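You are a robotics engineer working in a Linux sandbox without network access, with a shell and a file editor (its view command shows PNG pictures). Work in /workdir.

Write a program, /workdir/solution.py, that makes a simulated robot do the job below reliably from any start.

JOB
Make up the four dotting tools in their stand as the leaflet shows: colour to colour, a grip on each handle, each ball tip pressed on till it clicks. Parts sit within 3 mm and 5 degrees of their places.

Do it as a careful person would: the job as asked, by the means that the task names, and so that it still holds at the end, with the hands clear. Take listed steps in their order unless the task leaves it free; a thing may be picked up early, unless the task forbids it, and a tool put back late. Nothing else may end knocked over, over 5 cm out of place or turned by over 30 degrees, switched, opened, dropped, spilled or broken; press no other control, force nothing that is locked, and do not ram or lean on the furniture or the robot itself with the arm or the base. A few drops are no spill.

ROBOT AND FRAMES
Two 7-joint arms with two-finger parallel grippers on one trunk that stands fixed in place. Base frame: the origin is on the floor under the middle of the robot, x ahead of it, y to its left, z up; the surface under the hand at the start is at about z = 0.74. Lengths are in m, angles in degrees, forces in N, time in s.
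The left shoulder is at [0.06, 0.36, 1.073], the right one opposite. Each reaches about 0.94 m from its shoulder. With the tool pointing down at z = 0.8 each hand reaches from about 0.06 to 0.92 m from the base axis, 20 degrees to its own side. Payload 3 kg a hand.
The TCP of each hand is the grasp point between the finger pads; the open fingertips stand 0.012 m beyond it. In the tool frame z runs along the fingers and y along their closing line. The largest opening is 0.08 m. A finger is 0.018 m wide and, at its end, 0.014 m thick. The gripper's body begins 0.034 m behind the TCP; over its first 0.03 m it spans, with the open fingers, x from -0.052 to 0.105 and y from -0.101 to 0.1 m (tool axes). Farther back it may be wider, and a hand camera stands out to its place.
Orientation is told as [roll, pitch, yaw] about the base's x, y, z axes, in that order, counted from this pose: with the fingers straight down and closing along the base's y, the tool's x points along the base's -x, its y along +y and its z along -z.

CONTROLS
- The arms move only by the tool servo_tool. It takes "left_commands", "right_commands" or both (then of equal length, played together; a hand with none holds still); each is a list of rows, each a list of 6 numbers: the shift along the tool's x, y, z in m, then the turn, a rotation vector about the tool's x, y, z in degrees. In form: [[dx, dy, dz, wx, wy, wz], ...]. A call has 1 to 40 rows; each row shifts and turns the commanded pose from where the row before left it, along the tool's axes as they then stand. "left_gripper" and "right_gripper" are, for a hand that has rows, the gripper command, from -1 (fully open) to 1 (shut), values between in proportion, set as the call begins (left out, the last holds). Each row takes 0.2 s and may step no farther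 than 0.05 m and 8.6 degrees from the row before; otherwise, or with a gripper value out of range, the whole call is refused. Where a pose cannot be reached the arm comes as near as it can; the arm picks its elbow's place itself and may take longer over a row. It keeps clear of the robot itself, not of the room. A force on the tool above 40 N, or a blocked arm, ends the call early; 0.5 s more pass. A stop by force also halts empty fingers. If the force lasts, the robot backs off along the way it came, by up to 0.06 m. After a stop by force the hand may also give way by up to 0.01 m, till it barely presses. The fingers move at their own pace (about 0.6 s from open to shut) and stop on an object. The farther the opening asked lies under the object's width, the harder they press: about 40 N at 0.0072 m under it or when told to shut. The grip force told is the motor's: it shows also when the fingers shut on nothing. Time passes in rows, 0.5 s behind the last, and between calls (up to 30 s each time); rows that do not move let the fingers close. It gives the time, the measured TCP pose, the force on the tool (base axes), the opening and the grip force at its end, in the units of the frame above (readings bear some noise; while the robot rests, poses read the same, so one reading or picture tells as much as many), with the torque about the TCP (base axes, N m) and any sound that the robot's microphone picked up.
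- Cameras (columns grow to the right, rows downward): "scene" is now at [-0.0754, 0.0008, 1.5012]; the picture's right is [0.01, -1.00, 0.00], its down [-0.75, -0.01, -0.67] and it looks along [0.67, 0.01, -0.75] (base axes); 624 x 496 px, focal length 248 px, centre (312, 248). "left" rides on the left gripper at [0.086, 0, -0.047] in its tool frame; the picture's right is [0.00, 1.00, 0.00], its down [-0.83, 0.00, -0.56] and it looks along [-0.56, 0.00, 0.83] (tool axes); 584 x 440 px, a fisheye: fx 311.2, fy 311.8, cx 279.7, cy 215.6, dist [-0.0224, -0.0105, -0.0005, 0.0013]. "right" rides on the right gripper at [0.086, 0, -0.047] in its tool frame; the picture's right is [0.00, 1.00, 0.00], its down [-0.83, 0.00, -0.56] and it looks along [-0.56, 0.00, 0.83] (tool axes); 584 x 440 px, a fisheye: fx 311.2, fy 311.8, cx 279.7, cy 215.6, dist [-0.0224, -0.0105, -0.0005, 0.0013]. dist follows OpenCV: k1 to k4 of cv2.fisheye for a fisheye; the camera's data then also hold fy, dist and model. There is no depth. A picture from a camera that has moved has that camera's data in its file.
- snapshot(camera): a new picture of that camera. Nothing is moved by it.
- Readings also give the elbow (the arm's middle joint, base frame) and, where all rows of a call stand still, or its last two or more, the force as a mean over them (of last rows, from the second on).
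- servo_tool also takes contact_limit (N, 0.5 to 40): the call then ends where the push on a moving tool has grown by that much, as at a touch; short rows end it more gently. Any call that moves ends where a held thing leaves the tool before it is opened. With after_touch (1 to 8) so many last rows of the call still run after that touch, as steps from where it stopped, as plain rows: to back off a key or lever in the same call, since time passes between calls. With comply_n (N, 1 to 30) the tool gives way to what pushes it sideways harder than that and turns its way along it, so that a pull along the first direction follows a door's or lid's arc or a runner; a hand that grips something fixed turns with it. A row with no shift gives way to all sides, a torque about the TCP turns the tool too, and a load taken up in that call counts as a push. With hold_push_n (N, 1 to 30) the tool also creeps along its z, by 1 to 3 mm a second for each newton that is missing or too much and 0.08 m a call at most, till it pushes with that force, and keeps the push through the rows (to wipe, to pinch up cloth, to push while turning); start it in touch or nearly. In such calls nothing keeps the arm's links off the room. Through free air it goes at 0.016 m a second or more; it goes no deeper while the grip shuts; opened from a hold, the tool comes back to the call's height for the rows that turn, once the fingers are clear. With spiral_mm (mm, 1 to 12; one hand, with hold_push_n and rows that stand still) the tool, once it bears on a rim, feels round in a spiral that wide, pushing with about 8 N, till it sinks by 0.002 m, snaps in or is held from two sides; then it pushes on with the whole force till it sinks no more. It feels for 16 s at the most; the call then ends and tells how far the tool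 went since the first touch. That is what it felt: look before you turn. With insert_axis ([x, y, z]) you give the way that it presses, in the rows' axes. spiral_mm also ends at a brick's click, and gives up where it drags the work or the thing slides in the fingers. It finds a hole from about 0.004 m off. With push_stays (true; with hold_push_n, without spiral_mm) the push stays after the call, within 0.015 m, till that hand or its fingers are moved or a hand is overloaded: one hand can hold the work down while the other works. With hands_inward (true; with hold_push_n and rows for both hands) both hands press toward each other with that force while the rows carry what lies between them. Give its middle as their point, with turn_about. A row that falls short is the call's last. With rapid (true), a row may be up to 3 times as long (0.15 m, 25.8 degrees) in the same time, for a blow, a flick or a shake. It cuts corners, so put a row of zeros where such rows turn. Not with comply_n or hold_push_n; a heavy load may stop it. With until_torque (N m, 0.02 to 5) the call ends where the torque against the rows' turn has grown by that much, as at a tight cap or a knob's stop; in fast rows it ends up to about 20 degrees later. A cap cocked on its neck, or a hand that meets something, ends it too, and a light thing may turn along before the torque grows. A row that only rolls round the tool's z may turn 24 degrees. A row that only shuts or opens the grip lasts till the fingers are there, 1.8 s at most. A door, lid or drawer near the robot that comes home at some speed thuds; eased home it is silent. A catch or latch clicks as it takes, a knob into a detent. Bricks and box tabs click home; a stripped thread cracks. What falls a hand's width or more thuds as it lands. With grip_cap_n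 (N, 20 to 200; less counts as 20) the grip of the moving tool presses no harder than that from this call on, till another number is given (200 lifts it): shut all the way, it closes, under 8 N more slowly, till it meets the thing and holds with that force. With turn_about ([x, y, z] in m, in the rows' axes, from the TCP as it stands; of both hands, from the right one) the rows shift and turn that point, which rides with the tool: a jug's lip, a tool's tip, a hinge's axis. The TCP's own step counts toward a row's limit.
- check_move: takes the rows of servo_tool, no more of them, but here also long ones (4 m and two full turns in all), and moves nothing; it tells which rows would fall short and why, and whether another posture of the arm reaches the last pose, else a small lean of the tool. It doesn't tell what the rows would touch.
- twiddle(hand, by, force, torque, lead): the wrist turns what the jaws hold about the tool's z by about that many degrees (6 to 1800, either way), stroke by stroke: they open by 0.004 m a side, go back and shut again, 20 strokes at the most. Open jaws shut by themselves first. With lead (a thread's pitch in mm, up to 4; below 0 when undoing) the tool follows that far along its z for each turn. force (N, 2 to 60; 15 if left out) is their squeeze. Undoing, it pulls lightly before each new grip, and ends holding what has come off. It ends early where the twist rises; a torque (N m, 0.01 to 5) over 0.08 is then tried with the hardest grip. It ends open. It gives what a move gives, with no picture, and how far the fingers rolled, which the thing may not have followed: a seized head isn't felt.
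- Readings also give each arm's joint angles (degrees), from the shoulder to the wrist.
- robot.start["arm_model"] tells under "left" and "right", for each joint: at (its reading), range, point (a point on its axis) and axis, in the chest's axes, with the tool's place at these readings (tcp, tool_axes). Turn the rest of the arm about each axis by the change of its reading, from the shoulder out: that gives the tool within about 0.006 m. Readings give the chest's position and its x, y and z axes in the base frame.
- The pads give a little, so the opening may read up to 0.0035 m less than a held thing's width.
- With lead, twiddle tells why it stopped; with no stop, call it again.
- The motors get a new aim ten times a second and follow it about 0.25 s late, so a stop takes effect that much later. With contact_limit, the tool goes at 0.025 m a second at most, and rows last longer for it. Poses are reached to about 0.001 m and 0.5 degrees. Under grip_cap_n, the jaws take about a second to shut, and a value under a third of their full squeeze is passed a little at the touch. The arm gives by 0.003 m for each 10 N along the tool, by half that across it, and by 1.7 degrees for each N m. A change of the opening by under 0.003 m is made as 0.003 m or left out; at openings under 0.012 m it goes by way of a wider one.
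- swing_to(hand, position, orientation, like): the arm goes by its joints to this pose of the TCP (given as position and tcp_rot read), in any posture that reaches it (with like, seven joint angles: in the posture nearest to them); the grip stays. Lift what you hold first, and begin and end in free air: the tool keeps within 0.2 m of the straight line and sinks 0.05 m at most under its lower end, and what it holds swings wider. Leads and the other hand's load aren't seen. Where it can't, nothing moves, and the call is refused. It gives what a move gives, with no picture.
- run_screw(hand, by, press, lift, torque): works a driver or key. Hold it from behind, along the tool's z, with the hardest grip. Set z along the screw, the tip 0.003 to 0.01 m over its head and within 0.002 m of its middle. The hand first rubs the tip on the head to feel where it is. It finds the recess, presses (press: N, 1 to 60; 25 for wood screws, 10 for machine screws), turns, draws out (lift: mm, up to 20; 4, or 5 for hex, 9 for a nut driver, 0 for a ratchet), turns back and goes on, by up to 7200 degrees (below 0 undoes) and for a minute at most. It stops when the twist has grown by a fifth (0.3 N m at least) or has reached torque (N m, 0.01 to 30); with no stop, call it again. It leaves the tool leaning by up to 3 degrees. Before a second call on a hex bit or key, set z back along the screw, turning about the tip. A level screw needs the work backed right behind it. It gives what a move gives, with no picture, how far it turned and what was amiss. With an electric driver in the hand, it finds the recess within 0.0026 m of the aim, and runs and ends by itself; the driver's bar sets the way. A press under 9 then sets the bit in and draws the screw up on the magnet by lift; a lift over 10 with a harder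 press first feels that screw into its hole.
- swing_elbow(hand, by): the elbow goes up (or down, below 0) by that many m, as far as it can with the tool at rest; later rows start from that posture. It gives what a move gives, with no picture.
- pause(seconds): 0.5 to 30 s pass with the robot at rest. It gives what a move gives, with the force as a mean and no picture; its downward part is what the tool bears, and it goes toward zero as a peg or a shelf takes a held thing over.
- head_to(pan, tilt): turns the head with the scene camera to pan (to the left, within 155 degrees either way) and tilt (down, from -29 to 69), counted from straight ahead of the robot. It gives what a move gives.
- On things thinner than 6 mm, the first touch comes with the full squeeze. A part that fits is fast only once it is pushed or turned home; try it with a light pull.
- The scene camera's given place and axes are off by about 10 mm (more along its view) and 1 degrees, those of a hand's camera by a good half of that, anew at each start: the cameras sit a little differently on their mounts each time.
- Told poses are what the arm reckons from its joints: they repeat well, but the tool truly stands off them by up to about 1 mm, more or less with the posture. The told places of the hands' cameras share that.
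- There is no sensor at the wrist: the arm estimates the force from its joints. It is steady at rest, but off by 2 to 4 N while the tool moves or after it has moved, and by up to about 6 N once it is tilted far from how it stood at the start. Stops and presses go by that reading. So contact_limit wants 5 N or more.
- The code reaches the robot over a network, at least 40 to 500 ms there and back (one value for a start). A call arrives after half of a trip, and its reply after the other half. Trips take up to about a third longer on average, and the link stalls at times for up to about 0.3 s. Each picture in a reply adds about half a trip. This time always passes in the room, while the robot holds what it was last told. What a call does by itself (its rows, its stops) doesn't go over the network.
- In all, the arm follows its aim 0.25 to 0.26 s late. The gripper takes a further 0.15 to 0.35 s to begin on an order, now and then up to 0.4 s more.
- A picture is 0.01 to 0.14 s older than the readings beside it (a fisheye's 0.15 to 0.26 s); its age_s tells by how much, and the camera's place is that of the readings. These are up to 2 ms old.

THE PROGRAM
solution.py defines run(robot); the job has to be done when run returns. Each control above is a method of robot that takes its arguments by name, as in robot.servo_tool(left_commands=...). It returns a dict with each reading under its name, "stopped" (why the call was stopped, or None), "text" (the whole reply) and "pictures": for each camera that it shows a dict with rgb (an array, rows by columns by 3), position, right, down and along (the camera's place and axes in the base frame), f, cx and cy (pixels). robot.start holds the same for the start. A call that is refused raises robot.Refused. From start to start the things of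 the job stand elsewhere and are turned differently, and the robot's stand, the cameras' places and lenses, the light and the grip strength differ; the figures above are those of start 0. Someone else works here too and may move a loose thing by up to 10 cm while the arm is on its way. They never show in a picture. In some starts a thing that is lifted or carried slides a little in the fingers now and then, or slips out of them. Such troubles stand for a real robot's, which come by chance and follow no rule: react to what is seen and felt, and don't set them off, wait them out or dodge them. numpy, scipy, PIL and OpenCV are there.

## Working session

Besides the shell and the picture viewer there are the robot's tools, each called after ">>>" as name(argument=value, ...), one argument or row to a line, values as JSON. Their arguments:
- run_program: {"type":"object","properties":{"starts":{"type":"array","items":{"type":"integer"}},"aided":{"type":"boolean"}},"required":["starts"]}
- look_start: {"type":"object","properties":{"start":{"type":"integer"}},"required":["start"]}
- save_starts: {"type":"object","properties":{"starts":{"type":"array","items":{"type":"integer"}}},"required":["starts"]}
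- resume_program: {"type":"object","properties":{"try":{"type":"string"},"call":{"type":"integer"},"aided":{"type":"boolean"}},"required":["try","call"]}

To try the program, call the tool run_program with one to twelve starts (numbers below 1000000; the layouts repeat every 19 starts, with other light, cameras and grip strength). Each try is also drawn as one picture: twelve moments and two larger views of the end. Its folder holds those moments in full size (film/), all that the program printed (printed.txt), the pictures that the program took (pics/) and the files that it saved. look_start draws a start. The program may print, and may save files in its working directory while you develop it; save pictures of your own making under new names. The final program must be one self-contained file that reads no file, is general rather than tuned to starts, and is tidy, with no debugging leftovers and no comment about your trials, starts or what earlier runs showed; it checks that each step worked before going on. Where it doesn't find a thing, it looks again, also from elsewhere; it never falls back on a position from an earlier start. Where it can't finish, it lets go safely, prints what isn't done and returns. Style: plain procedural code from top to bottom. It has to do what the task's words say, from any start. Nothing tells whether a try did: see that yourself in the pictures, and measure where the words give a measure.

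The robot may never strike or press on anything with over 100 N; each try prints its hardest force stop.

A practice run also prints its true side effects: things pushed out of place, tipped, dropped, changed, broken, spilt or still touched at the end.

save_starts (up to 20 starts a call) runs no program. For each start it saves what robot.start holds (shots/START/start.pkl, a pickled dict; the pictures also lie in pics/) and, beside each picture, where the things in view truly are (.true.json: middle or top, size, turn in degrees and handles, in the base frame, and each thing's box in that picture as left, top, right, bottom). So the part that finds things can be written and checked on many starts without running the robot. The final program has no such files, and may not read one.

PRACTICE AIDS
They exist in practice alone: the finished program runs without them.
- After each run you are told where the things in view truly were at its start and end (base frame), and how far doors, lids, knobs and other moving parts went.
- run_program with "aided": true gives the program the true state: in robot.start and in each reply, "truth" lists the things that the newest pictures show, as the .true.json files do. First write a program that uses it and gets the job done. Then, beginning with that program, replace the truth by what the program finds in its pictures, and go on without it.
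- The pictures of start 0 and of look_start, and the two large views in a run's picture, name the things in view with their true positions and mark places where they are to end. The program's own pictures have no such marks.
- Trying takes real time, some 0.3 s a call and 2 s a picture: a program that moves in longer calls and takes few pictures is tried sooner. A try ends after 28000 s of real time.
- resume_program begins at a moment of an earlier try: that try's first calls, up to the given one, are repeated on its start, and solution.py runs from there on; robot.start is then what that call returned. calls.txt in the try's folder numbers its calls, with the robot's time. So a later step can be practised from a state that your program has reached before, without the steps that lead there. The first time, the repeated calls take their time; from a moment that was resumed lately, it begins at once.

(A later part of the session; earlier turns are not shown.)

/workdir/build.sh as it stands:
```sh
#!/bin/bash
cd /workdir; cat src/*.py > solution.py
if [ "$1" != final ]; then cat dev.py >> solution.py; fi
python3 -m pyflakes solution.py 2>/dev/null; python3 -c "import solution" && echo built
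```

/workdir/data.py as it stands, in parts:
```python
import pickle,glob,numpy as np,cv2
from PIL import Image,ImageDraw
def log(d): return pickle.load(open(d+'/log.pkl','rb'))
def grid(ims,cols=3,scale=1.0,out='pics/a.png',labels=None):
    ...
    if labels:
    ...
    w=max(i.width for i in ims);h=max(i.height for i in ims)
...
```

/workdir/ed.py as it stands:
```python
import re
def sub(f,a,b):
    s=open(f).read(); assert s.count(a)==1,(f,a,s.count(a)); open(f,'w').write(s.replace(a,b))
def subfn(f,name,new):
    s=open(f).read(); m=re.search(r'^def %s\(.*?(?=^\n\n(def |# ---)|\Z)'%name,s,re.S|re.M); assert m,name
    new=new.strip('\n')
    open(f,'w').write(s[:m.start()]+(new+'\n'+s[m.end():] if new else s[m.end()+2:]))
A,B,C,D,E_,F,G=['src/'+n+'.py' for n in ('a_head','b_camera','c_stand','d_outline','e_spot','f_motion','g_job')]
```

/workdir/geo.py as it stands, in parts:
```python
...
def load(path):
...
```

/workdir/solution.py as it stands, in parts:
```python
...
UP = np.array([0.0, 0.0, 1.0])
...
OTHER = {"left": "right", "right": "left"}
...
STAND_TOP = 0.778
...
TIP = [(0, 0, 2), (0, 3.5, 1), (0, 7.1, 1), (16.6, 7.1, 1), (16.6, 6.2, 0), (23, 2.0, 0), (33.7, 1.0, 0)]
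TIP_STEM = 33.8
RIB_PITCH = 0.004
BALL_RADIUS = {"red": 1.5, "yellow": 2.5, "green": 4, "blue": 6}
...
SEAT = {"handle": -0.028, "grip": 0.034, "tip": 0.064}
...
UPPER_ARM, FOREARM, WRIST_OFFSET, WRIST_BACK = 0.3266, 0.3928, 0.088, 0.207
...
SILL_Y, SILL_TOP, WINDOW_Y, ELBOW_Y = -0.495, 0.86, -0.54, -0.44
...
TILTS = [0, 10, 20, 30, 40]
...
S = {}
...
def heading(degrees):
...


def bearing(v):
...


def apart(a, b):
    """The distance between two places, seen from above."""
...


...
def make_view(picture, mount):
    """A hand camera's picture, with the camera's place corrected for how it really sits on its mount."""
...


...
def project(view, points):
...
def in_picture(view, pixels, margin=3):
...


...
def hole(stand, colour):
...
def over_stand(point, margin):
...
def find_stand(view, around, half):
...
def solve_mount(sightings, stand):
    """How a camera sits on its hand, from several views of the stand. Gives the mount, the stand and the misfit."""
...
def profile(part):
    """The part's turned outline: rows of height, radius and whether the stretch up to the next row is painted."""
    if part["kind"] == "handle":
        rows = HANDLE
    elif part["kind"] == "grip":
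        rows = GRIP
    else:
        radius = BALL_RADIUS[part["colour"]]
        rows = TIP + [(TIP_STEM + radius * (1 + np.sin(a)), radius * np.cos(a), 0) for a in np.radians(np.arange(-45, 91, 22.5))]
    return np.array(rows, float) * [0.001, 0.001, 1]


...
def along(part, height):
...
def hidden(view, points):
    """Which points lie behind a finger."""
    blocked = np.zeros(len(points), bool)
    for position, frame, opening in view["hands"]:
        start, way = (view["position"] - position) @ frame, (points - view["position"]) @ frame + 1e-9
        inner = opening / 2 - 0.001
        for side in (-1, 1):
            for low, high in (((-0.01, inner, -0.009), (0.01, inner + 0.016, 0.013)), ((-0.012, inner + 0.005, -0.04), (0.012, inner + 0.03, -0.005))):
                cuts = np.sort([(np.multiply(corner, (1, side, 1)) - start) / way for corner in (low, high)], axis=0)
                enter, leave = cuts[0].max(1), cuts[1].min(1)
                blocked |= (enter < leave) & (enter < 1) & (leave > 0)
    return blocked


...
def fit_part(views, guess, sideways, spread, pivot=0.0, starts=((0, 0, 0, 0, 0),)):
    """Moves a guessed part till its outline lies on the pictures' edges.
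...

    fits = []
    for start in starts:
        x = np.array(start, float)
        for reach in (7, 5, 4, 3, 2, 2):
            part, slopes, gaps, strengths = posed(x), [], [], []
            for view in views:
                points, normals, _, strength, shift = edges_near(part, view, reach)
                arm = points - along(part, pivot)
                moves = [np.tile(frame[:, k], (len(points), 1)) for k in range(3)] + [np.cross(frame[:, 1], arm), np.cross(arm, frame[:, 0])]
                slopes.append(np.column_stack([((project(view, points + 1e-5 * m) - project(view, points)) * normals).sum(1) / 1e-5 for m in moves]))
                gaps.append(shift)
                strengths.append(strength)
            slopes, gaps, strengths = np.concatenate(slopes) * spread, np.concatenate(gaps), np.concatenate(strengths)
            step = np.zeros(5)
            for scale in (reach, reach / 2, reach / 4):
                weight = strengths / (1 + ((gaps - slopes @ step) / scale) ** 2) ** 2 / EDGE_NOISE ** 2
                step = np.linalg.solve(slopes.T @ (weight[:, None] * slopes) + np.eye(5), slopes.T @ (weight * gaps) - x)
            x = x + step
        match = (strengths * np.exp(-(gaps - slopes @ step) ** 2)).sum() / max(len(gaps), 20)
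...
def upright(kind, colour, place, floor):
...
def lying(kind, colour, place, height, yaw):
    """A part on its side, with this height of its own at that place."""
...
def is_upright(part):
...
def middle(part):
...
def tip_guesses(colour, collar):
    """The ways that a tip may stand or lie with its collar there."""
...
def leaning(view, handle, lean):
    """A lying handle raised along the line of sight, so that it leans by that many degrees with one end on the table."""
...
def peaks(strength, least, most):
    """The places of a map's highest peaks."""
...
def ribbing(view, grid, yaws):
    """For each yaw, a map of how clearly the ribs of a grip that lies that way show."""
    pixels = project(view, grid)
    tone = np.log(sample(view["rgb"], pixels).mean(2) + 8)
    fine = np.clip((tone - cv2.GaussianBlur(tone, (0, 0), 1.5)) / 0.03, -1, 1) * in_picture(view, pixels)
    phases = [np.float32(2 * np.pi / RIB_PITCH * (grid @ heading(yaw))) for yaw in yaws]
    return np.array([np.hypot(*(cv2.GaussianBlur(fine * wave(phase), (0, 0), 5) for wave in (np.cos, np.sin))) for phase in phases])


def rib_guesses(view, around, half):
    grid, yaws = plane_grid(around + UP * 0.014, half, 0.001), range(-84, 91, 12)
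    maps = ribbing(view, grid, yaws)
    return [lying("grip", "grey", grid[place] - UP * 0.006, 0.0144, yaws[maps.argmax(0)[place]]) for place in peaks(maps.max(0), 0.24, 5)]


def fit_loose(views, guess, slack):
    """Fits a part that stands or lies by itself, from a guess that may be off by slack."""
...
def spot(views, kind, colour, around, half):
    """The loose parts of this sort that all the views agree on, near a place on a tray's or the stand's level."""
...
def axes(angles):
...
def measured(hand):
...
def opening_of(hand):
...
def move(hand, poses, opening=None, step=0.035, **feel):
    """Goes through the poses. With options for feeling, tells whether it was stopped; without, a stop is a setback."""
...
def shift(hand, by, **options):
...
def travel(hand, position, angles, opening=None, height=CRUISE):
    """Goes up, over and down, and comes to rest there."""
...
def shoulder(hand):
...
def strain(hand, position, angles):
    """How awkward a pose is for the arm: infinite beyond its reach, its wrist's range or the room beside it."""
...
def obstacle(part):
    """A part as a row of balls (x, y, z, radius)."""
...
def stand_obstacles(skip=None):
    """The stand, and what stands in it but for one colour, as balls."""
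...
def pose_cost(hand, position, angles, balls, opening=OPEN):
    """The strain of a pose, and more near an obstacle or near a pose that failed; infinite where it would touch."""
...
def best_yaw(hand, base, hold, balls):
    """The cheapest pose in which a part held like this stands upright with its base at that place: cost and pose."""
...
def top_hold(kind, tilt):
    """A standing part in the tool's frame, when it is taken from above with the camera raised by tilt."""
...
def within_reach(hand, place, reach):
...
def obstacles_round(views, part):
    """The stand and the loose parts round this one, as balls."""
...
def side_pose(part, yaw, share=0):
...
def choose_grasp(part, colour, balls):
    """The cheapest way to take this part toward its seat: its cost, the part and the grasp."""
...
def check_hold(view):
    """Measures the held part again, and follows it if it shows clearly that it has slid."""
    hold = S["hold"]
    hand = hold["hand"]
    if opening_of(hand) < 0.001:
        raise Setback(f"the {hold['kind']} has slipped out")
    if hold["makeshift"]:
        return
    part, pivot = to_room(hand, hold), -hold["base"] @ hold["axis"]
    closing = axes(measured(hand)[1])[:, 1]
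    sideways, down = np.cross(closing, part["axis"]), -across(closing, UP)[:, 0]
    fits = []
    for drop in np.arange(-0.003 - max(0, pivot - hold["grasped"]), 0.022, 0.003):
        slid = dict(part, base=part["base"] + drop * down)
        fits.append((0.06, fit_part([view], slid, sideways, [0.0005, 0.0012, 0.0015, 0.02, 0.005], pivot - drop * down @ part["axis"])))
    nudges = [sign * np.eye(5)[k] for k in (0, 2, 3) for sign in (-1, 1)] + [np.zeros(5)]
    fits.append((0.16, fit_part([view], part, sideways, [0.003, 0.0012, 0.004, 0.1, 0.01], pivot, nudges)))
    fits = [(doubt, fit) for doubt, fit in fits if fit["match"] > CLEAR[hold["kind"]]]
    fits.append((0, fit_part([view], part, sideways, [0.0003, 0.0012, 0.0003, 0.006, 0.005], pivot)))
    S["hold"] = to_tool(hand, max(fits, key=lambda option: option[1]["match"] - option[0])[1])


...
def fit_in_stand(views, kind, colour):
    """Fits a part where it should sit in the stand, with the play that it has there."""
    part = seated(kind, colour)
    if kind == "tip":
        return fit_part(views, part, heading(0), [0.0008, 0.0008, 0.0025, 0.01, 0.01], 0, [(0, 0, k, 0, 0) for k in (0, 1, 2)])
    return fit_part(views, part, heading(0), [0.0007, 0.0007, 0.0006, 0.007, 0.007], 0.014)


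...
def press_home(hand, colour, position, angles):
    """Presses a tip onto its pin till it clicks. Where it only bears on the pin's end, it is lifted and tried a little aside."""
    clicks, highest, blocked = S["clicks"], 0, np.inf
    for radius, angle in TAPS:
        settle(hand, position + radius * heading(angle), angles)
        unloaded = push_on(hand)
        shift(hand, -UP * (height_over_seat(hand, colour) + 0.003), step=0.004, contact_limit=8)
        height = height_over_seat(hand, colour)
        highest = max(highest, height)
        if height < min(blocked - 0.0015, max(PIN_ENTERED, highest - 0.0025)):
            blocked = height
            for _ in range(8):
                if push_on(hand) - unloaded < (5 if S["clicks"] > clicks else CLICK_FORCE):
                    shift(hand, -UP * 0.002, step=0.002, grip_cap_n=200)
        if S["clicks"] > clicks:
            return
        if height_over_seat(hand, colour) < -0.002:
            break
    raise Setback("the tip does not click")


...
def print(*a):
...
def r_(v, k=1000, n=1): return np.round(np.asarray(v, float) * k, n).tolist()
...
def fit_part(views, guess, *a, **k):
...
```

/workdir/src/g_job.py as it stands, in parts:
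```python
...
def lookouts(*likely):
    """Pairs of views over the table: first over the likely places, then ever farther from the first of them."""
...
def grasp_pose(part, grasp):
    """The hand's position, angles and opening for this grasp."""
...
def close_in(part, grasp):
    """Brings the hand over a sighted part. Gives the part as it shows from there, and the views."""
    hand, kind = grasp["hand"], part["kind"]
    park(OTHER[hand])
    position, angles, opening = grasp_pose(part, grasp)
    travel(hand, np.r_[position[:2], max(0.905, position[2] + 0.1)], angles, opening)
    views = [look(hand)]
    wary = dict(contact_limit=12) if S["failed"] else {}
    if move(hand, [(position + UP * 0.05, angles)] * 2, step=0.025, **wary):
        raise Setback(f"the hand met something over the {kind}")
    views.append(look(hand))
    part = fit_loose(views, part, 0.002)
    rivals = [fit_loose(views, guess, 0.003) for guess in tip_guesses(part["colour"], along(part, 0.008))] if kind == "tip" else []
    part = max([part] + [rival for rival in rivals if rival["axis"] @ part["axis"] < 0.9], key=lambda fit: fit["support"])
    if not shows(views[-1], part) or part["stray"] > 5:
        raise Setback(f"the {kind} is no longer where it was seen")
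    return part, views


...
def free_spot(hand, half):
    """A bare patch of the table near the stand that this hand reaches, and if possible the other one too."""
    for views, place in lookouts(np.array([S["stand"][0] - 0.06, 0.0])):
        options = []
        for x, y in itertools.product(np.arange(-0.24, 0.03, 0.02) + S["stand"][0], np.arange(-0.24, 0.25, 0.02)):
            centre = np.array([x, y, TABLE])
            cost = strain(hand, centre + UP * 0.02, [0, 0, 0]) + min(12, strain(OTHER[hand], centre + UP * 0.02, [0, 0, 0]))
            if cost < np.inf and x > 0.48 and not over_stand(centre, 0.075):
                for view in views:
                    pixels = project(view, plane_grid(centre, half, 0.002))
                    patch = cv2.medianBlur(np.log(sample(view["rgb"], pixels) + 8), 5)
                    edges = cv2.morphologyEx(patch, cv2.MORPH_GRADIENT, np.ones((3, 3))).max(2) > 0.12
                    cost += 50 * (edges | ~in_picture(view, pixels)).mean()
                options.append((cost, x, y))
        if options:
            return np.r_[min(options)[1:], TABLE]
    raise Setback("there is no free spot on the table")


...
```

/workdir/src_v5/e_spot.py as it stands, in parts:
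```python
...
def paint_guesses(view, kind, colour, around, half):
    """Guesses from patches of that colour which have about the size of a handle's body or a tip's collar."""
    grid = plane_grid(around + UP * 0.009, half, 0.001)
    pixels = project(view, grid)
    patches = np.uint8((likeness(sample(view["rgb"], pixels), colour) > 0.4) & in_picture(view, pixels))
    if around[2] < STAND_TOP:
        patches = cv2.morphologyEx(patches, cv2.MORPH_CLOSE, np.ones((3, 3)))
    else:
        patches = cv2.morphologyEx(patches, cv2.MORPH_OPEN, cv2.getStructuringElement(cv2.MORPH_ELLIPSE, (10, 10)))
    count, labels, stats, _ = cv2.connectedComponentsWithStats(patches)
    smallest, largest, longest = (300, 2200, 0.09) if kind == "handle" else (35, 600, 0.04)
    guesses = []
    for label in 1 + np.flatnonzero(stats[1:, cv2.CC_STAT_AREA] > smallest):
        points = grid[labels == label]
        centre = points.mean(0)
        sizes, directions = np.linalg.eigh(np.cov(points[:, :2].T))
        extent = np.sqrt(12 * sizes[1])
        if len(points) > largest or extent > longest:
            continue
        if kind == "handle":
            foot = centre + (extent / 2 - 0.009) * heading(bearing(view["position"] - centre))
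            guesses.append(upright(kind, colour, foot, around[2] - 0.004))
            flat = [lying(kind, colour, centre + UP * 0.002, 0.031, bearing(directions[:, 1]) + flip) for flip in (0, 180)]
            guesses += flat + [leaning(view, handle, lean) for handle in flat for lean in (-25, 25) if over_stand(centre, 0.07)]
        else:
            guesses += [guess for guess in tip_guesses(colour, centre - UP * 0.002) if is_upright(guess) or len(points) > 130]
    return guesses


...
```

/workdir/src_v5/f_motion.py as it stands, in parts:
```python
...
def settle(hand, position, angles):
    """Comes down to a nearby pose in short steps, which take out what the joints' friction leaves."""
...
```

```bash
cd /workdir; awk 'length>120{print FILENAME":"FNR": "$0}' src/*.py | cut -c1-220; python3 -m black --version; python3 -m pyflakes --version
```

```text
src/a_head.py:38: # How far from its lower end a standing part is held, and a lying one; how far the fingers reach under a lying one's axis.
src/a_head.py:59: # Where the hands look for things, how far to either side parts are taken, the height of travel, and the left arm at rest.
src/a_head.py:78: # A tip: the offsets (radius, angle) at which it feels for its pin, its height over the seat once it is on, and the press.
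src/c_stand.py:40:             total = total + cv2.warpAffine(root, np.array([[1, 0, -dy], [0, 1, -dx]]), root.shape, flags=cv2.INTER_NEAREST)
src/c_stand.py:78:     good = in_picture(view, pixels, 8) & painted & (rim < 0.85 * core) & (np.linalg.norm(found - places, axis=1) < 0.003)
src/c_stand.py:106:         return np.r_[np.concatenate(rows).ravel() / 0.3, x[:3] / 0.005, x[3:6] / 0.015, (x[8] - STAND_TOP) / 0.0002, x[10:] / 0.001]
src/d_outline.py:13:         rows = TIP + [(TIP_STEM + radius * (1 + np.sin(a)), radius * np.cos(a), 0) for a in np.radians(np.arange(-45, 91, 22.5))]
src/d_outline.py:52:             points.append(np.column_stack([radius * np.cos(angle), radius * np.sin(angle), np.full(len(angle), height)]))
src/d_outline.py:80:             for low, high in (((-0.01, inner, -0.009), (0.01, inner + 0.016, 0.013)), ((-0.012, inner + 0.005, -0.04), (0.012, inner + 0.03, -0.005))):
src/d_outline.py:96:     contrast = np.linalg.norm(values[:, 7:-3] - values[:, 3:-7], axis=2) / (15 + np.linalg.norm(values, axis=2).mean(1, keepdims=True))
src/d_outline.py:131:                 moves = [np.tile(frame[:, k], (len(points), 1)) for k in range(3)] + [np.cross(frame[:, 1], arm), np.cross(arm, frame[:, 0])]
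src/d_outline.py:132:                 slopes.append(np.column_stack([((project(view, points + 1e-5 * m) - project(view, points)) * normals).sum(1) / 1e-5 for m in moves]))
src/d_outline.py:139:                 step = np.linalg.solve(slopes.T @ (weight[:, None] * slopes) + np.eye(5), slopes.T @ (weight * gaps) - x)
src/e_spot.py:28:     return [upright("tip", colour, collar, collar[2] - 0.007)] + [lying("tip", colour, collar, 0.008, yaw) for yaw in range(0, 360, 30)]
src/e_spot.py:32:     """A lying handle raised along the line of sight, so that it leans by that many degrees with one end on the table."""
src/e_spot.py:36:     return dict(handle, base=view["position"] + sight * (level - view["position"][2]) / sight[2] - 0.031 * axis, axis=axis)
src/e_spot.py:61:             flat = [lying(kind, colour, centre + UP * 0.002, 0.031, bearing(directions[:, 1]) + flip) for flip in (0, 180)]
src/e_spot.py:62:             guesses += flat + [leaning(view, handle, lean) for handle in flat for lean in (-25, 25) if over_stand(centre, 0.07)]
src/e_spot.py:64:             guesses += [guess for guess in tip_guesses(colour, centre - UP * 0.002) if is_upright(guess) or len(points) > 130]
src/e_spot.py:91:     return np.array([np.hypot(*(cv2.GaussianBlur(fine * wave(phase), (0, 0), 5) for wave in (np.cos, np.sin))) for phase in phases])
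src/e_spot.py:97:     return [lying("grip", "grey", grid[place] - UP * 0.006, 0.0144, yaws[maps.argmax(0)[place]]) for place in peaks(maps.max(0), 0.24, 5)]
src/e_spot.py:140:     return over_stand(middle(part), 0) == on_top and all(apart(along(part, 0.008), handle) > 0.011 for handle in handles)
src/f_motion.py:39:             row = np.r_[(position - last) @ last_frame, np.degrees(Rotation.from_matrix(last_frame.T @ frame).as_rotvec())]
src/f_motion.py:110:     move(hand, [(np.r_[position[:2], max(level, position[2])], angles), (position, angles), (position, angles)], opening)
src/f_motion.py:169:     swivel = np.interp(wound, [-170, -130, -80, -30], [70, 45, 30, 12]) + 45 * max(0, tool @ plane[:, 1]) * (wound < -60)
src/f_motion.py:170:     elbow = shoulder(hand) + plane @ [0, -FOREARM * np.sin(bend) * np.sin(np.radians(swivel)), distance - FOREARM * np.cos(bend)]
src/f_motion.py:174:             + (max(0, wound - 70, -160 - wound) / 22) ** 2 + abs(wound) / 200 + (max(0, ELBOW_Y - elbow[1]) / 0.008) ** 2)
src/f_motion.py:215:     boxes = np.array([((-0.011, inner, -0.034), (0.011, outer + 0.031, -0.008)), ((-0.009, inner, -0.008), (0.009, outer + 0.016, 0.012))])
src/f_motion.py:260:     part = dict(kind=kind, colour="grey" if kind == "grip" else colour, base=hole(S["stand"], colour) + UP * SEAT[kind], axis=UP)
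src/f_motion.py:267:     return {(hand, tilt): best_yaw(hand, base, top_hold(kind, tilt), balls)[0] + tilt / 15 for hand in SIDE for tilt in TILTS}
src/g_job.py:22:             position = np.r_[within_reach(hand, np.r_[np.minimum(place + offset, 0.76), 0], 0.73), 0.98 if S["hold"] else 0.96]
src/g_job.py:98:     return np.concatenate([stand_obstacles()] + [obstacle(other) for other in others if apart(middle(other), middle(part)) > 0.012])
src/g_job.py:128:     """The pose with the shut fingers off one end of a lying part and clear of the stand's side, and the push from there."""
src/g_job.py:174:     shares = [0] if part["kind"] != "handle" else np.arange(-0.2, 0.17, 0.04) if S["failed"] else [-0.08, -0.04, 0, 0.04]
src/g_job.py:228:     rivals = [fit_loose(views, guess, 0.003) for guess in tip_guesses(part["colour"], along(part, 0.008))] if kind == "tip" else []
src/g_job.py:229:     part = max([part] + [rival for rival in rivals if rival["axis"] @ part["axis"] < 0.9], key=lambda fit: fit["support"])
src/g_job.py:258:     if shift(hand, position - measured(hand)[0], step=0.005, contact_limit=8) or shift(hand, push, step=0.005, contact_limit=8):
src/g_job.py:278:     S["hold"] = dict(hold, hand=hand, width=opening_of(hand), opening=opening, tilt=measured(hand)[1][1], grasped=height,
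src/g_job.py:311:         fits.append((0.06, fit_part([view], slid, sideways, [0.0005, 0.0012, 0.0015, 0.02, 0.005], pivot - drop * down @ part["axis"])))
src/g_job.py:378:             cost = strain(hand, centre + UP * 0.02, [0, 0, 0]) + min(12, strain(OTHER[hand], centre + UP * 0.02, [0, 0, 0]))
src/g_job.py:401:         again = min(pose_cost(taker, *side_pose(laid, bearing(laid["axis"]) + turns), balls) for turns in (-360, 0, 360))
src/g_job.py:435:         return fit_part(views, part, heading(0), [0.0008, 0.0008, 0.0025, 0.01, 0.01], 0, [(0, 0, k, 0, 0) for k in (0, 1, 2)])
src/g_job.py:457:     """Brings the held part near, and gives the pose that has it just over its hole or pin, by what the camera shows of both."""
src/g_job.py:464:             move(hand, [(np.r_[position[:2], S["aim"][hand][0][2]], angles), (position, angles), (position, angles)], step=0.025)
src/g_job.py:485:     """Lowers a handle into its hole or a grip down a handle's neck, till it rests. On a rim it feels round for the way in."""
src/g_job.py:498:     """Presses a tip onto its pin till it clicks. Where it only bears on the pin's end, it is lifted and tried a little aside."""
python3.13: No module named black
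python3.13: No module named pyflakes
```

```bash
cd /workdir; cp solution.py old_sol.py; cat > p2.py <<'EOF'
from ed import *
sub(A,"# How far from its lower end a standing part is held, and a lying one; how far the fingers reach under a lying one's axis.",
      "# How far from its lower end a standing part is held; the same for a lying one, and how far the fingers reach under it.")
sub(A,"# Where the hands look for things, how far to either side parts are taken, the height of travel, and the left arm at rest.",
      "# Where the hands look, how far to either side parts are taken, the height of travel, and the left arm at rest.")
sub(A,"# A tip: the offsets (radius, angle) at which it feels for its pin, its height over the seat once it is on, and the press.",
      "# A tip: the offsets (radius, angle) at which it feels for its pin, its height over the seat once on it, and the press.")
sub(C,'''            total = total + cv2.warpAffine(root, np.array([[1, 0, -dy], [0, 1, -dx]]), root.shape, flags=cv2.INTER_NEAREST)
''','''            slide = np.array([[1, 0, -dy], [0, 1, -dx]])
            total = total + cv2.warpAffine(root, slide, root.shape, flags=cv2.INTER_NEAREST)
''')
sub(C,'''    good = in_picture(view, pixels, 8) & painted & (rim < 0.85 * core) & (np.linalg.norm(found - places, axis=1) < 0.003)
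''','''    near = np.linalg.norm(found - places, axis=1) < 0.003
    good = in_picture(view, pixels, 8) & painted & (rim < 0.85 * core) & near
''')
sub(C,'''        return np.r_[np.concatenate(rows).ravel() / 0.3, x[:3] / 0.005, x[3:6] / 0.015, (x[8] - STAND_TOP) / 0.0002, x[10:] / 0.001]
''','''        unlikely = np.r_[x[:3] / 0.005, x[3:6] / 0.015, (x[8] - STAND_TOP) / 0.0002, x[10:] / 0.001]
        return np.r_[np.concatenate(rows).ravel() / 0.3, unlikely]
''')
sub(D,'''        radius = BALL_RADIUS[part["colour"]]
        rows = TIP + [(TIP_STEM + radius * (1 + np.sin(a)), radius * np.cos(a), 0) for a in np.radians(np.arange(-45, 91, 22.5))]
''','''        radius, angles = BALL_RADIUS[part["colour"]], np.radians(np.arange(-45, 91, 22.5))
        rows = TIP + [(TIP_STEM + radius * (1 + np.sin(angle)), radius * np.cos(angle), 0) for angle in angles]
''')
sub(D,'''            points.append(np.column_stack([radius * np.cos(angle), radius * np.sin(angle), np.full(len(angle), height)]))
            tangents.append(np.column_stack([-np.sin(angle), np.cos(angle), np.zeros(len(angle))]))
''','''            points.append(np.c_[radius * np.cos(angle), radius * np.sin(angle), np.full(len(angle), height)])
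            tangents.append(np.c_[-np.sin(angle), np.cos(angle), np.zeros(len(angle))])
''')
sub(D,'''        for side in (-1, 1):
            for low, high in (((-0.01, inner, -0.009), (0.01, inner + 0.016, 0.013)), ((-0.012, inner + 0.005, -0.04), (0.012, inner + 0.03, -0.005))):
                cuts = np.sort([(np.multiply(corner, (1, side, 1)) - start) / way for corner in (low, high)], axis=0)
                enter, leave = cuts[0].max(1), cuts[1].min(1)
                blocked |= (enter < leave) & (enter < 1) & (leave > 0)
''','''        pad = (-0.01, inner, -0.009), (0.01, inner + 0.016, 0.013)
        shank = (-0.012, inner + 0.005, -0.04), (0.012, inner + 0.03, -0.005)
        for side, box in itertools.product((-1, 1), (pad, shank)):
            cuts = np.sort([(np.multiply(corner, (1, side, 1)) - start) / way for corner in box], axis=0)
            enter, leave = cuts[0].max(1), cuts[1].min(1)
            blocked |= (enter < leave) & (enter < 1) & (leave > 0)
''')
sub(D,'''    contrast = np.linalg.norm(values[:, 7:-3] - values[:, 3:-7], axis=2) / (15 + np.linalg.norm(values, axis=2).mean(1, keepdims=True))
''','''    brightness = np.linalg.norm(values, axis=2).mean(1, keepdims=True)
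    contrast = np.linalg.norm(values[:, 7:-3] - values[:, 3:-7], axis=2) / (15 + brightness)
''')
sub(D,'''                arm = points - along(part, pivot)
                moves = [np.tile(frame[:, k], (len(points), 1)) for k in range(3)] + [np.cross(frame[:, 1], arm), np.cross(arm, frame[:, 0])]
                slopes.append(np.column_stack([((project(view, points + 1e-5 * m) - project(view, points)) * normals).sum(1) / 1e-5 for m in moves]))
''','''                arm, pixels = points - along(part, pivot), project(view, points)
                moves = [*frame.T, np.cross(frame[:, 1], arm), np.cross(arm, frame[:, 0])]
                flows = [(project(view, points + 1e-5 * move) - pixels) / 1e-5 for move in moves]
                slopes.append(np.column_stack([(flow * normals).sum(1) for flow in flows]))
''')
sub(D,'''                step = np.linalg.solve(slopes.T @ (weight[:, None] * slopes) + np.eye(5), slopes.T @ (weight * gaps) - x)
''','''                weighted = slopes.T * weight
                step = np.linalg.solve(weighted @ slopes + np.eye(5), weighted @ gaps - x)
''')
sub(D,'''(project(view, points + 1e-5 * move) - pixels) / 1e-5 for move in moves]''','''(project(view, points + 1e-5 * way) - pixels) / 1e-5 for way in ways]''')
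sub(D,'''                moves = [*frame.T''','''                ways = [*frame.T''')
sub(E_,'''    return [upright("tip", colour, collar, collar[2] - 0.007)] + [lying("tip", colour, collar, 0.008, yaw) for yaw in range(0, 360, 30)]
''','''    standing = upright("tip", colour, collar, collar[2] - 0.007)
    return [standing] + [lying("tip", colour, collar, 0.008, yaw) for yaw in range(0, 360, 30)]
''')
sub(E_,'''A lying handle raised along the line of sight, so that it leans by that many degrees with one end on the table.''','''A lying handle raised along the line of sight, till it leans by that many degrees with one end on the table.''')
sub(E_,'''    return dict(handle, base=view["position"] + sight * (level - view["position"][2]) / sight[2] - 0.031 * axis, axis=axis)
''','''    body = view["position"] + sight * (level - view["position"][2]) / sight[2]
    return dict(handle, base=body - 0.031 * axis, axis=axis)
''')
sub(E_,'''            flat = [lying(kind, colour, centre + UP * 0.002, 0.031, bearing(directions[:, 1]) + flip) for flip in (0, 180)]
            guesses += flat + [leaning(view, handle, lean) for handle in flat for lean in (-25, 25) if over_stand(centre, 0.07)]
        else:
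            guesses += [guess for guess in tip_guesses(colour, centre - UP * 0.002) if is_upright(guess) or len(points) > 130]
''','''            yaw = bearing(directions[:, 1])
            flat = [lying(kind, colour, centre + UP * 0.002, 0.031, yaw + flip) for flip in (0, 180)]
            guesses += flat
            if over_stand(centre, 0.07):
                guesses += [leaning(view, handle, lean) for handle in flat for lean in (-25, 25)]
        else:
            tips = tip_guesses(colour, centre - UP * 0.002)
            guesses += [tip for tip in tips if is_upright(tip) or len(points) > 130]
''')
sub(E_,'''    phases = [np.float32(2 * np.pi / RIB_PITCH * (grid @ heading(yaw))) for yaw in yaws]
    return np.array([np.hypot(*(cv2.GaussianBlur(fine * wave(phase), (0, 0), 5) for wave in (np.cos, np.sin))) for phase in phases])
''','''    maps = []
    for yaw in yaws:
        phase = np.float32(2 * np.pi / RIB_PITCH * (grid @ heading(yaw)))
        maps.append(np.hypot(*(cv2.GaussianBlur(fine * wave(phase), (0, 0), 5) for wave in (np.cos, np.sin))))
    return np.array(maps)
''')
sub(E_,'''    maps = ribbing(view, grid, yaws)
    return [lying("grip", "grey", grid[place] - UP * 0.006, 0.0144, yaws[maps.argmax(0)[place]]) for place in peaks(maps.max(0), 0.24, 5)]
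''','''    maps = ribbing(view, grid, yaws)
    return [lying("grip", "grey", grid[place] - UP * 0.006, 0.0144, yaws[maps.argmax(0)[place]])
            for place in peaks(maps.max(0), 0.24, 5)]
''')
sub(E_,'''    return over_stand(middle(part), 0) == on_top and all(apart(along(part, 0.008), handle) > 0.011 for handle in handles)
''','''    clear = all(apart(along(part, 0.008), handle) > 0.011 for handle in handles)
    return over_stand(middle(part), 0) == on_top and clear
''')
sub(F,'''            row = np.r_[(position - last) @ last_frame, np.degrees(Rotation.from_matrix(last_frame.T @ frame).as_rotvec())]
            rows.append((row, (position, angles)))
''','''            twist = np.degrees(Rotation.from_matrix(last_frame.T @ frame).as_rotvec())
            rows.append((np.r_[(position - last) @ last_frame, twist], (position, angles)))
''')
sub(F,'''    move(hand, [(np.r_[position[:2], max(level, position[2])], angles), (position, angles), (position, angles)], opening)
''','''    above = np.r_[position[:2], max(level, position[2])]
    move(hand, [(above, angles), (position, angles), (position, angles)], opening)
''')
sub(F,'''    swivel = np.interp(wound, [-170, -130, -80, -30], [70, 45, 30, 12]) + 45 * max(0, tool @ plane[:, 1]) * (wound < -60)
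    elbow = shoulder(hand) + plane @ [0, -FOREARM * np.sin(bend) * np.sin(np.radians(swivel)), distance - FOREARM * np.cos(bend)]
''','''    swivel = np.interp(wound, [-170, -130, -80, -30], [70, 45, 30, 12])
    swivel += 45 * max(0, tool @ plane[:, 1]) * (wound < -60)
    swung = FOREARM * np.sin(bend) * np.sin(np.radians(swivel))
    elbow = shoulder(hand) + plane @ [0, -swung, distance - FOREARM * np.cos(bend)]
''')
sub(F,'''            + (max(0, wound - 70, -160 - wound) / 22) ** 2 + abs(wound) / 200 + (max(0, ELBOW_Y - elbow[1]) / 0.008) ** 2)
''','''            + (max(0, wound - 70, -160 - wound) / 22) ** 2 + abs(wound) / 200
            + (max(0, ELBOW_Y - elbow[1]) / 0.008) ** 2)
''')
sub(F,'''    boxes = np.array([((-0.011, inner, -0.034), (0.011, outer + 0.031, -0.008)), ((-0.009, inner, -0.008), (0.009, outer + 0.016, 0.012))])
''','''    boxes = np.array([((-0.011, inner, -0.034), (0.011, outer + 0.031, -0.008)),
                      ((-0.009, inner, -0.008), (0.009, outer + 0.016, 0.012))])
''')
sub(F,'''    part = dict(kind=kind, colour="grey" if kind == "grip" else colour, base=hole(S["stand"], colour) + UP * SEAT[kind], axis=UP)
''','''    base = hole(S["stand"], colour) + UP * SEAT[kind]
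    part = dict(kind=kind, colour="grey" if kind == "grip" else colour, base=base, axis=UP)
''')
sub(F,'''    return {(hand, tilt): best_yaw(hand, base, top_hold(kind, tilt), balls)[0] + tilt / 15 for hand in SIDE for tilt in TILTS}
''','''    return {(hand, tilt): best_yaw(hand, base, top_hold(kind, tilt), balls)[0] + tilt / 15
            for hand in SIDE for tilt in TILTS}
''')
sub(G,'''            position = np.r_[within_reach(hand, np.r_[np.minimum(place + offset, 0.76), 0], 0.73), 0.98 if S["hold"] else 0.96]
            travel(hand, position, [0, 15, 0], height=0.96)
''','''            position = within_reach(hand, np.r_[np.minimum(place + offset, 0.76), 0], 0.73)
            travel(hand, np.r_[position, 0.98 if S["hold"] else 0.96], [0, 15, 0], height=0.96)
''')
sub(G,'''    return np.concatenate([stand_obstacles()] + [obstacle(other) for other in others if apart(middle(other), middle(part)) > 0.012])
''','''    balls = [obstacle(other) for other in others if apart(middle(other), middle(part)) > 0.012]
    return np.concatenate([stand_obstacles()] + balls)
''')
sub(G,"The pose with the shut fingers off one end of a lying part and clear of the stand's side, and the push from there.","The pose with the shut fingers off one end of a lying part, clear of the stand's side, and the push to make.")
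sub(G,'''    shares = [0] if part["kind"] != "handle" else np.arange(-0.2, 0.17, 0.04) if S["failed"] else [-0.08, -0.04, 0, 0.04]
''','''    shares = [0]
    if part["kind"] == "handle":
        shares = np.arange(-0.2, 0.17, 0.04) if S["failed"] else [-0.08, -0.04, 0, 0.04]
''')
sub(G,'''    rivals = [fit_loose(views, guess, 0.003) for guess in tip_guesses(part["colour"], along(part, 0.008))] if kind == "tip" else []
    part = max([part] + [rival for rival in rivals if rival["axis"] @ part["axis"] < 0.9], key=lambda fit: fit["support"])
''','''    if kind == "tip":
        fits = [fit_loose(views, guess, 0.003) for guess in tip_guesses(part["colour"], along(part, 0.008))]
        part = max([part] + [fit for fit in fits if fit["axis"] @ part["axis"] < 0.9], key=lambda fit: fit["support"])
''')
sub(G,'''    if shift(hand, position - measured(hand)[0], step=0.005, contact_limit=8) or shift(hand, push, step=0.005, contact_limit=8):
''','''    gently = dict(step=0.005, contact_limit=8)
    if shift(hand, position - measured(hand)[0], **gently) or shift(hand, push, **gently):
''')
sub(G,'''    S["hold"] = dict(hold, hand=hand, width=opening_of(hand), opening=opening, tilt=measured(hand)[1][1], grasped=height,
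                     doubts=0, makeshift=makeshift)
''','''    S["hold"] = dict(hold, hand=hand, width=opening_of(hand), opening=opening, tilt=measured(hand)[1][1],
                     grasped=height, doubts=0, makeshift=makeshift)
''')
sub(G,'''        slid = dict(part, base=part["base"] + drop * down)
        fits.append((0.06, fit_part([view], slid, sideways, [0.0005, 0.0012, 0.0015, 0.02, 0.005], pivot - drop * down @ part["axis"])))
''','''        slid, gripped = dict(part, base=part["base"] + drop * down), pivot - drop * down @ part["axis"]
        fits.append((0.06, fit_part([view], slid, sideways, [0.0005, 0.0012, 0.0015, 0.02, 0.005], gripped)))
''')
sub(G,'''            cost = strain(hand, centre + UP * 0.02, [0, 0, 0]) + min(12, strain(OTHER[hand], centre + UP * 0.02, [0, 0, 0]))
''','''            pose = centre + UP * 0.02, [0, 0, 0]
            cost = strain(hand, *pose) + min(12, strain(OTHER[hand], *pose))
''')
sub(G,'''        again = min(pose_cost(taker, *side_pose(laid, bearing(laid["axis"]) + turns), balls) for turns in (-360, 0, 360))
''','''        retakes = [side_pose(laid, bearing(laid["axis"]) + turns) for turns in (-360, 0, 360)]
        again = min(pose_cost(taker, *pose, balls) for pose in retakes)
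''')
sub(G,'''        return fit_part(views, part, heading(0), [0.0008, 0.0008, 0.0025, 0.01, 0.01], 0, [(0, 0, k, 0, 0) for k in (0, 1, 2)])
''','''        raised = [(0, 0, k, 0, 0) for k in (0, 1, 2)]
        return fit_part(views, part, heading(0), [0.0008, 0.0008, 0.0025, 0.01, 0.01], 0, raised)
''')
sub(G,"Brings the held part near, and gives the pose that has it just over its hole or pin, by what the camera shows of both.","Brings the held part near, and gives the pose that has it just over its hole or pin as the camera shows them.")
sub(G,'''            move(hand, [(np.r_[position[:2], S["aim"][hand][0][2]], angles), (position, angles), (position, angles)], step=0.025)
''','''            above = np.r_[position[:2], S["aim"][hand][0][2]]
            move(hand, [(above, angles), (position, angles), (position, angles)], step=0.025)
''')
sub(G,"Lowers a handle into its hole or a grip down a handle's neck, till it rests. On a rim it feels round for the way in.","Lowers a handle into its hole or a grip down a handle's neck till it rests. On a rim it feels for the way in.")
sub(G,"Presses a tip onto its pin till it clicks. Where it only bears on the pin's end, it is lifted and tried a little aside.","Presses a tip onto its pin till it clicks. Where it only bears on the pin's end, it is tried a little aside.")
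EOF
python3 p2.py && ./build.sh final && awk 'length>120{print FILENAME":"FNR": "$0}' src/*.py; cat lib.py | head -40; cat t41.py
```

```text
built
import glob
for f in sorted(glob.glob('/workdir/src/*.py')): exec(compile(open(f).read(),f,'exec'))
from data import *
import time
RUNS=sorted(glob.glob('/workdir/runs/00[789]*'))
def tru(e,name):
    L=[t for t in e['truth'] if t['name']==name]
    return L[0] if L else None
MOUNT=pickle.load(open('/workdir/mounts.pkl','rb'))
def vw(d,e): return make_view(e['pic'],MOUNT[d,e['hand']])
def side(v,p,ax,s0,s1,w=0.014,res=0.0001,raw=None):
    n=unit(np.cross(ax,p+ax*(s0+s1)/2-v['position']))
    P=p+np.arange(s1,s0,-res)[:,None,None]*ax+np.arange(-w,w,res)[None,:,None]*n
    uv=project(v,P).astype('float32')
    im=cv2.remap(v['rgb'] if raw is None else raw,uv[...,0],uv[...,1],cv2.INTER_CUBIC).astype('float32')
    return 255*(np.clip(im,0,255)/255)**0.7
def axes_(a): return Rotation.from_euler('xyz',a,degrees=True).as_matrix()@np.diag([-1.,1,-1])
def vw(d,e):
    v=make_view(e['pic'],MOUNT[d,e['hand']])
    v['hands']=[(np.array(p),axes_(a),w) for p,a,w in e['pose'].values()]
    return v
def draw(v,parts,s=3,pad=25,box=None):
    P=[project(v,outline(p,v)[0]) for p in parts];A=np.concatenate(P)
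    if box is None:
        lo=np.maximum(A.min(0)-pad,0).astype(int);hi=(A.max(0)+pad).astype(int)
    else: lo,hi=np.array(box[:2]),np.array(box[2:])
    im=v['rgb'][lo[1]:hi[1],lo[0]:hi[0]];im=255*(im/max(120,np.percentile(im,99))).clip(0,1)**0.7
    im=cv2.resize(im,None,fx=s,fy=s,interpolation=cv2.INTER_CUBIC).clip(0,255).astype('uint8')
    for p,c in zip(P,[(255,0,255),(0,255,255),(255,255,0)]*9):
        for q in p: cv2.circle(im,tuple(np.round(((q-lo+.5)*s-.5)*16).astype(int)),14,c,-1,cv2.LINE_AA,4)
    return im
def truepart(t):
    n=t['name'];kind='handle' if 'handle' in n else 'grip' if 'grip' in n else 'tip'
    p=dict(kind=kind,colour=None if kind=='grip' else n.split()[0])
    p['axis']=UP*np.cos(np.radians(t['tilt']))+heading(t['yaw']-90)*np.sin(np.radians(t['tilt']))
    p['base']=np.array(t['centre'])-p['axis']*length(p)/2
    return p
def nearest(e,name,p=None):
    if p is None: p=np.array(e['pose'][e['hand']][0])
    L=[t for t in e['truth'] if t['name']==name]
from lib import *
import sys
L=log('runs/'+sys.argv[1]);ims=[];lab=[]
for t in sys.argv[2:]:
    i=max(i for i,e in enumerate(L) if e['t']<=float(t)+0.05);e=L[i];v=lv(e)
    S.update(stand=e['stand'])
    if e['hold']:
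        c=project(v,middle(held(e))).astype(int);box=(max(0,c[0]-70),max(0,c[1]-110),c[0]+70,c[1]+60)
        im=draw(v,[held(e)],box=box)
    else: im=draw(v,[dict(kind='tip',colour='red',base=UP,axis=UP)] and [],box=None) if 0 else cv2.resize(e['pic']['rgb'][150:400,180:380],None,fx=2,fy=2)
    ims.append(im);lab.append('%d %s'%(i,t))
grid(ims,4,1,labels=lab)
```

```bash
cd /workdir; cat > reg.py <<'EOF'
import pickle, glob, numpy as np, symtable, builtins, ast, sys
import old_sol as O, solution as N
src=open('solution.py').read()
def walk(t):
    for s in t.get_symbols():
        if s.is_global() and s.is_referenced() and not hasattr(N,s.get_name()) and not hasattr(builtins,s.get_name()): print('UNDEFINED',t.get_name(),s.get_name())
        if t.get_type()=='function' and s.is_local() and s.is_assigned() and not s.is_referenced() and s.get_name()!='_' and not any(s.get_name() in [x.get_name() for x in c.get_symbols()] for c in t.get_children()): print('UNUSED local',t.get_name(),s.get_name())
    for c in t.get_children(): walk(c)
walk(symtable.symtable(src,'s','exec'))
names=[n.id for n in ast.walk(ast.parse(src)) if isinstance(n,ast.Name) and isinstance(n.ctx,ast.Load)]
for k in vars(N):
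    if not k.startswith('__') and k not in names and k!='run': print('UNUSED',k)
L=pickle.load(open(glob.glob('runs/021_start203/log.pkl')[0],'rb'))
idx=[i for i,e in enumerate(L) if 'sightings_of' in e['tag']]
def view(M,e):
    v=M.make_view(e['pic'],e['mount']); v['hands']=[(np.array(p),M.axes(a),w) for p,a,w in e['pose'].values()]; return v
for i in idx[0:24:8]:
    out=[]
    for M in (O,N):
        e=L[i]; M.S.update(stand=e['stand'],fitted=e['fitted'],failed=[],hold=None,wood=np.zeros((0,3)))
        vs=[view(M,L[i]),view(M,L[i+1])]; c=np.r_[(np.array(L[i]['pose'][e['hand']][0])+L[i+1]['pose'][e['hand']][0])[:2]/2,0.744]
        r=[]
        for kind,col in (('handle','red'),('grip','grey'),('tip','blue'),('handle','green')):
            ps=M.spot(vs,kind,col,c,0.24)
            for p in ps: r+=list(p['base'])+list(p['axis'])+[p['match']]
            if ps:
                g=M.choose_grasp(ps[0],'red',M.obstacles_round(vs,ps[0])); r+=[g[0],g[2]['yaw'],g[2]['share']]
        out.append(np.array(r))
    print(i,len(out[0]),len(out[1]),np.abs(out[0]-out[1]).max())
out=[]
for M in (O,N):
    s=[]
    for e in [e for e in L if 'calibrate' in e['tag']][:4]:
        v=view(M,e); f=M.find_stand(v,e['stand'],0.25); s.append((v,f[1],f[2]))
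    out.append(M.solve_mount(s,f[0])[0])
print(np.abs(out[0]-out[1]).max())
EOF
python3 reg.py
```

```text
UNDEFINED top box
UNDEFINED top corner
UNDEFINED top x
UNDEFINED top y
UNDEFINED top angle
UNUSED local stand_guess top
UNUSED local stand_guess kernel
UNUSED local measure_dots paint
UNUSED local misfit level
UNUSED local profile radius
UNUSED local hidden start
UNUSED local hidden way
UNUSED local hidden side
UNUSED local fit_part normals
UNUSED local fit_part pixels
UNUSED local paint_guesses count
UNUSED local paint_guesses yaw
UNUSED local ring_guesses grey
UNUSED local paint_share radius
UNUSED local paint_share heights
UNUSED local spot on_top
UNUSED local placing_costs base
UNUSED local placing_costs balls
UNUSED local choose_grasp placing
UNUSED local choose_grasp grasps
UNUSED local take opening
UNUSED local free_spot place
UNUSED local laying_pose laid
UNUSED local views_of_hole handTraceback (most recent call last):
  File "/workdir/reg.py", line 24, in <module>
    ps=M.spot(vs,kind,col,c,0.24)
  File "/workdir/old_sol.py", line 1543, in g
    note(name.upper(), show(r, *a, **k)); return r
    ~~~~^^^^^^^^^^^^^^^^^^^^^^^^^^^^^^^^
  File "/workdir/old_sol.py", line 1512, in note
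    OUT.append('%6.1f ' % S['reply']['t'] + ' '.join(map(str, a)))
                          ~^^^^^^^^^
KeyError: 'reply'
```

```bash
cd /workdir; cat > p3.py <<'EOF'
from ed import *
sub(E_,"    count, labels, stats, _ = cv2","    _, labels, stats, _ = cv2")
sub(G,'''    position, angles, opening = grasp_pose(part, grasp)
    settle(hand, position + UP * 0.035, angles)
    shift(hand, position''','''    position, angles, _ = grasp_pose(part, grasp)
    settle(hand, position + UP * 0.035, angles)
    shift(hand, position''')
sub(G,"    for views, place in lookouts(np.array([S","    for views, _ in lookouts(np.array([S")
EOF
python3 p3.py; ./build.sh final; sed -i "s/M.S.update(stand=/M.S.update(reply=dict(t=0),stand=/" reg.py; python3 reg.py | grep -v "local\|UNDEFINED top"
```

```text
built
11 30 30 2.120259523508139e-09
58 20 20 1.2802559012925485e-09
99 20 20 1.4668431400077786e-13
0.0
```

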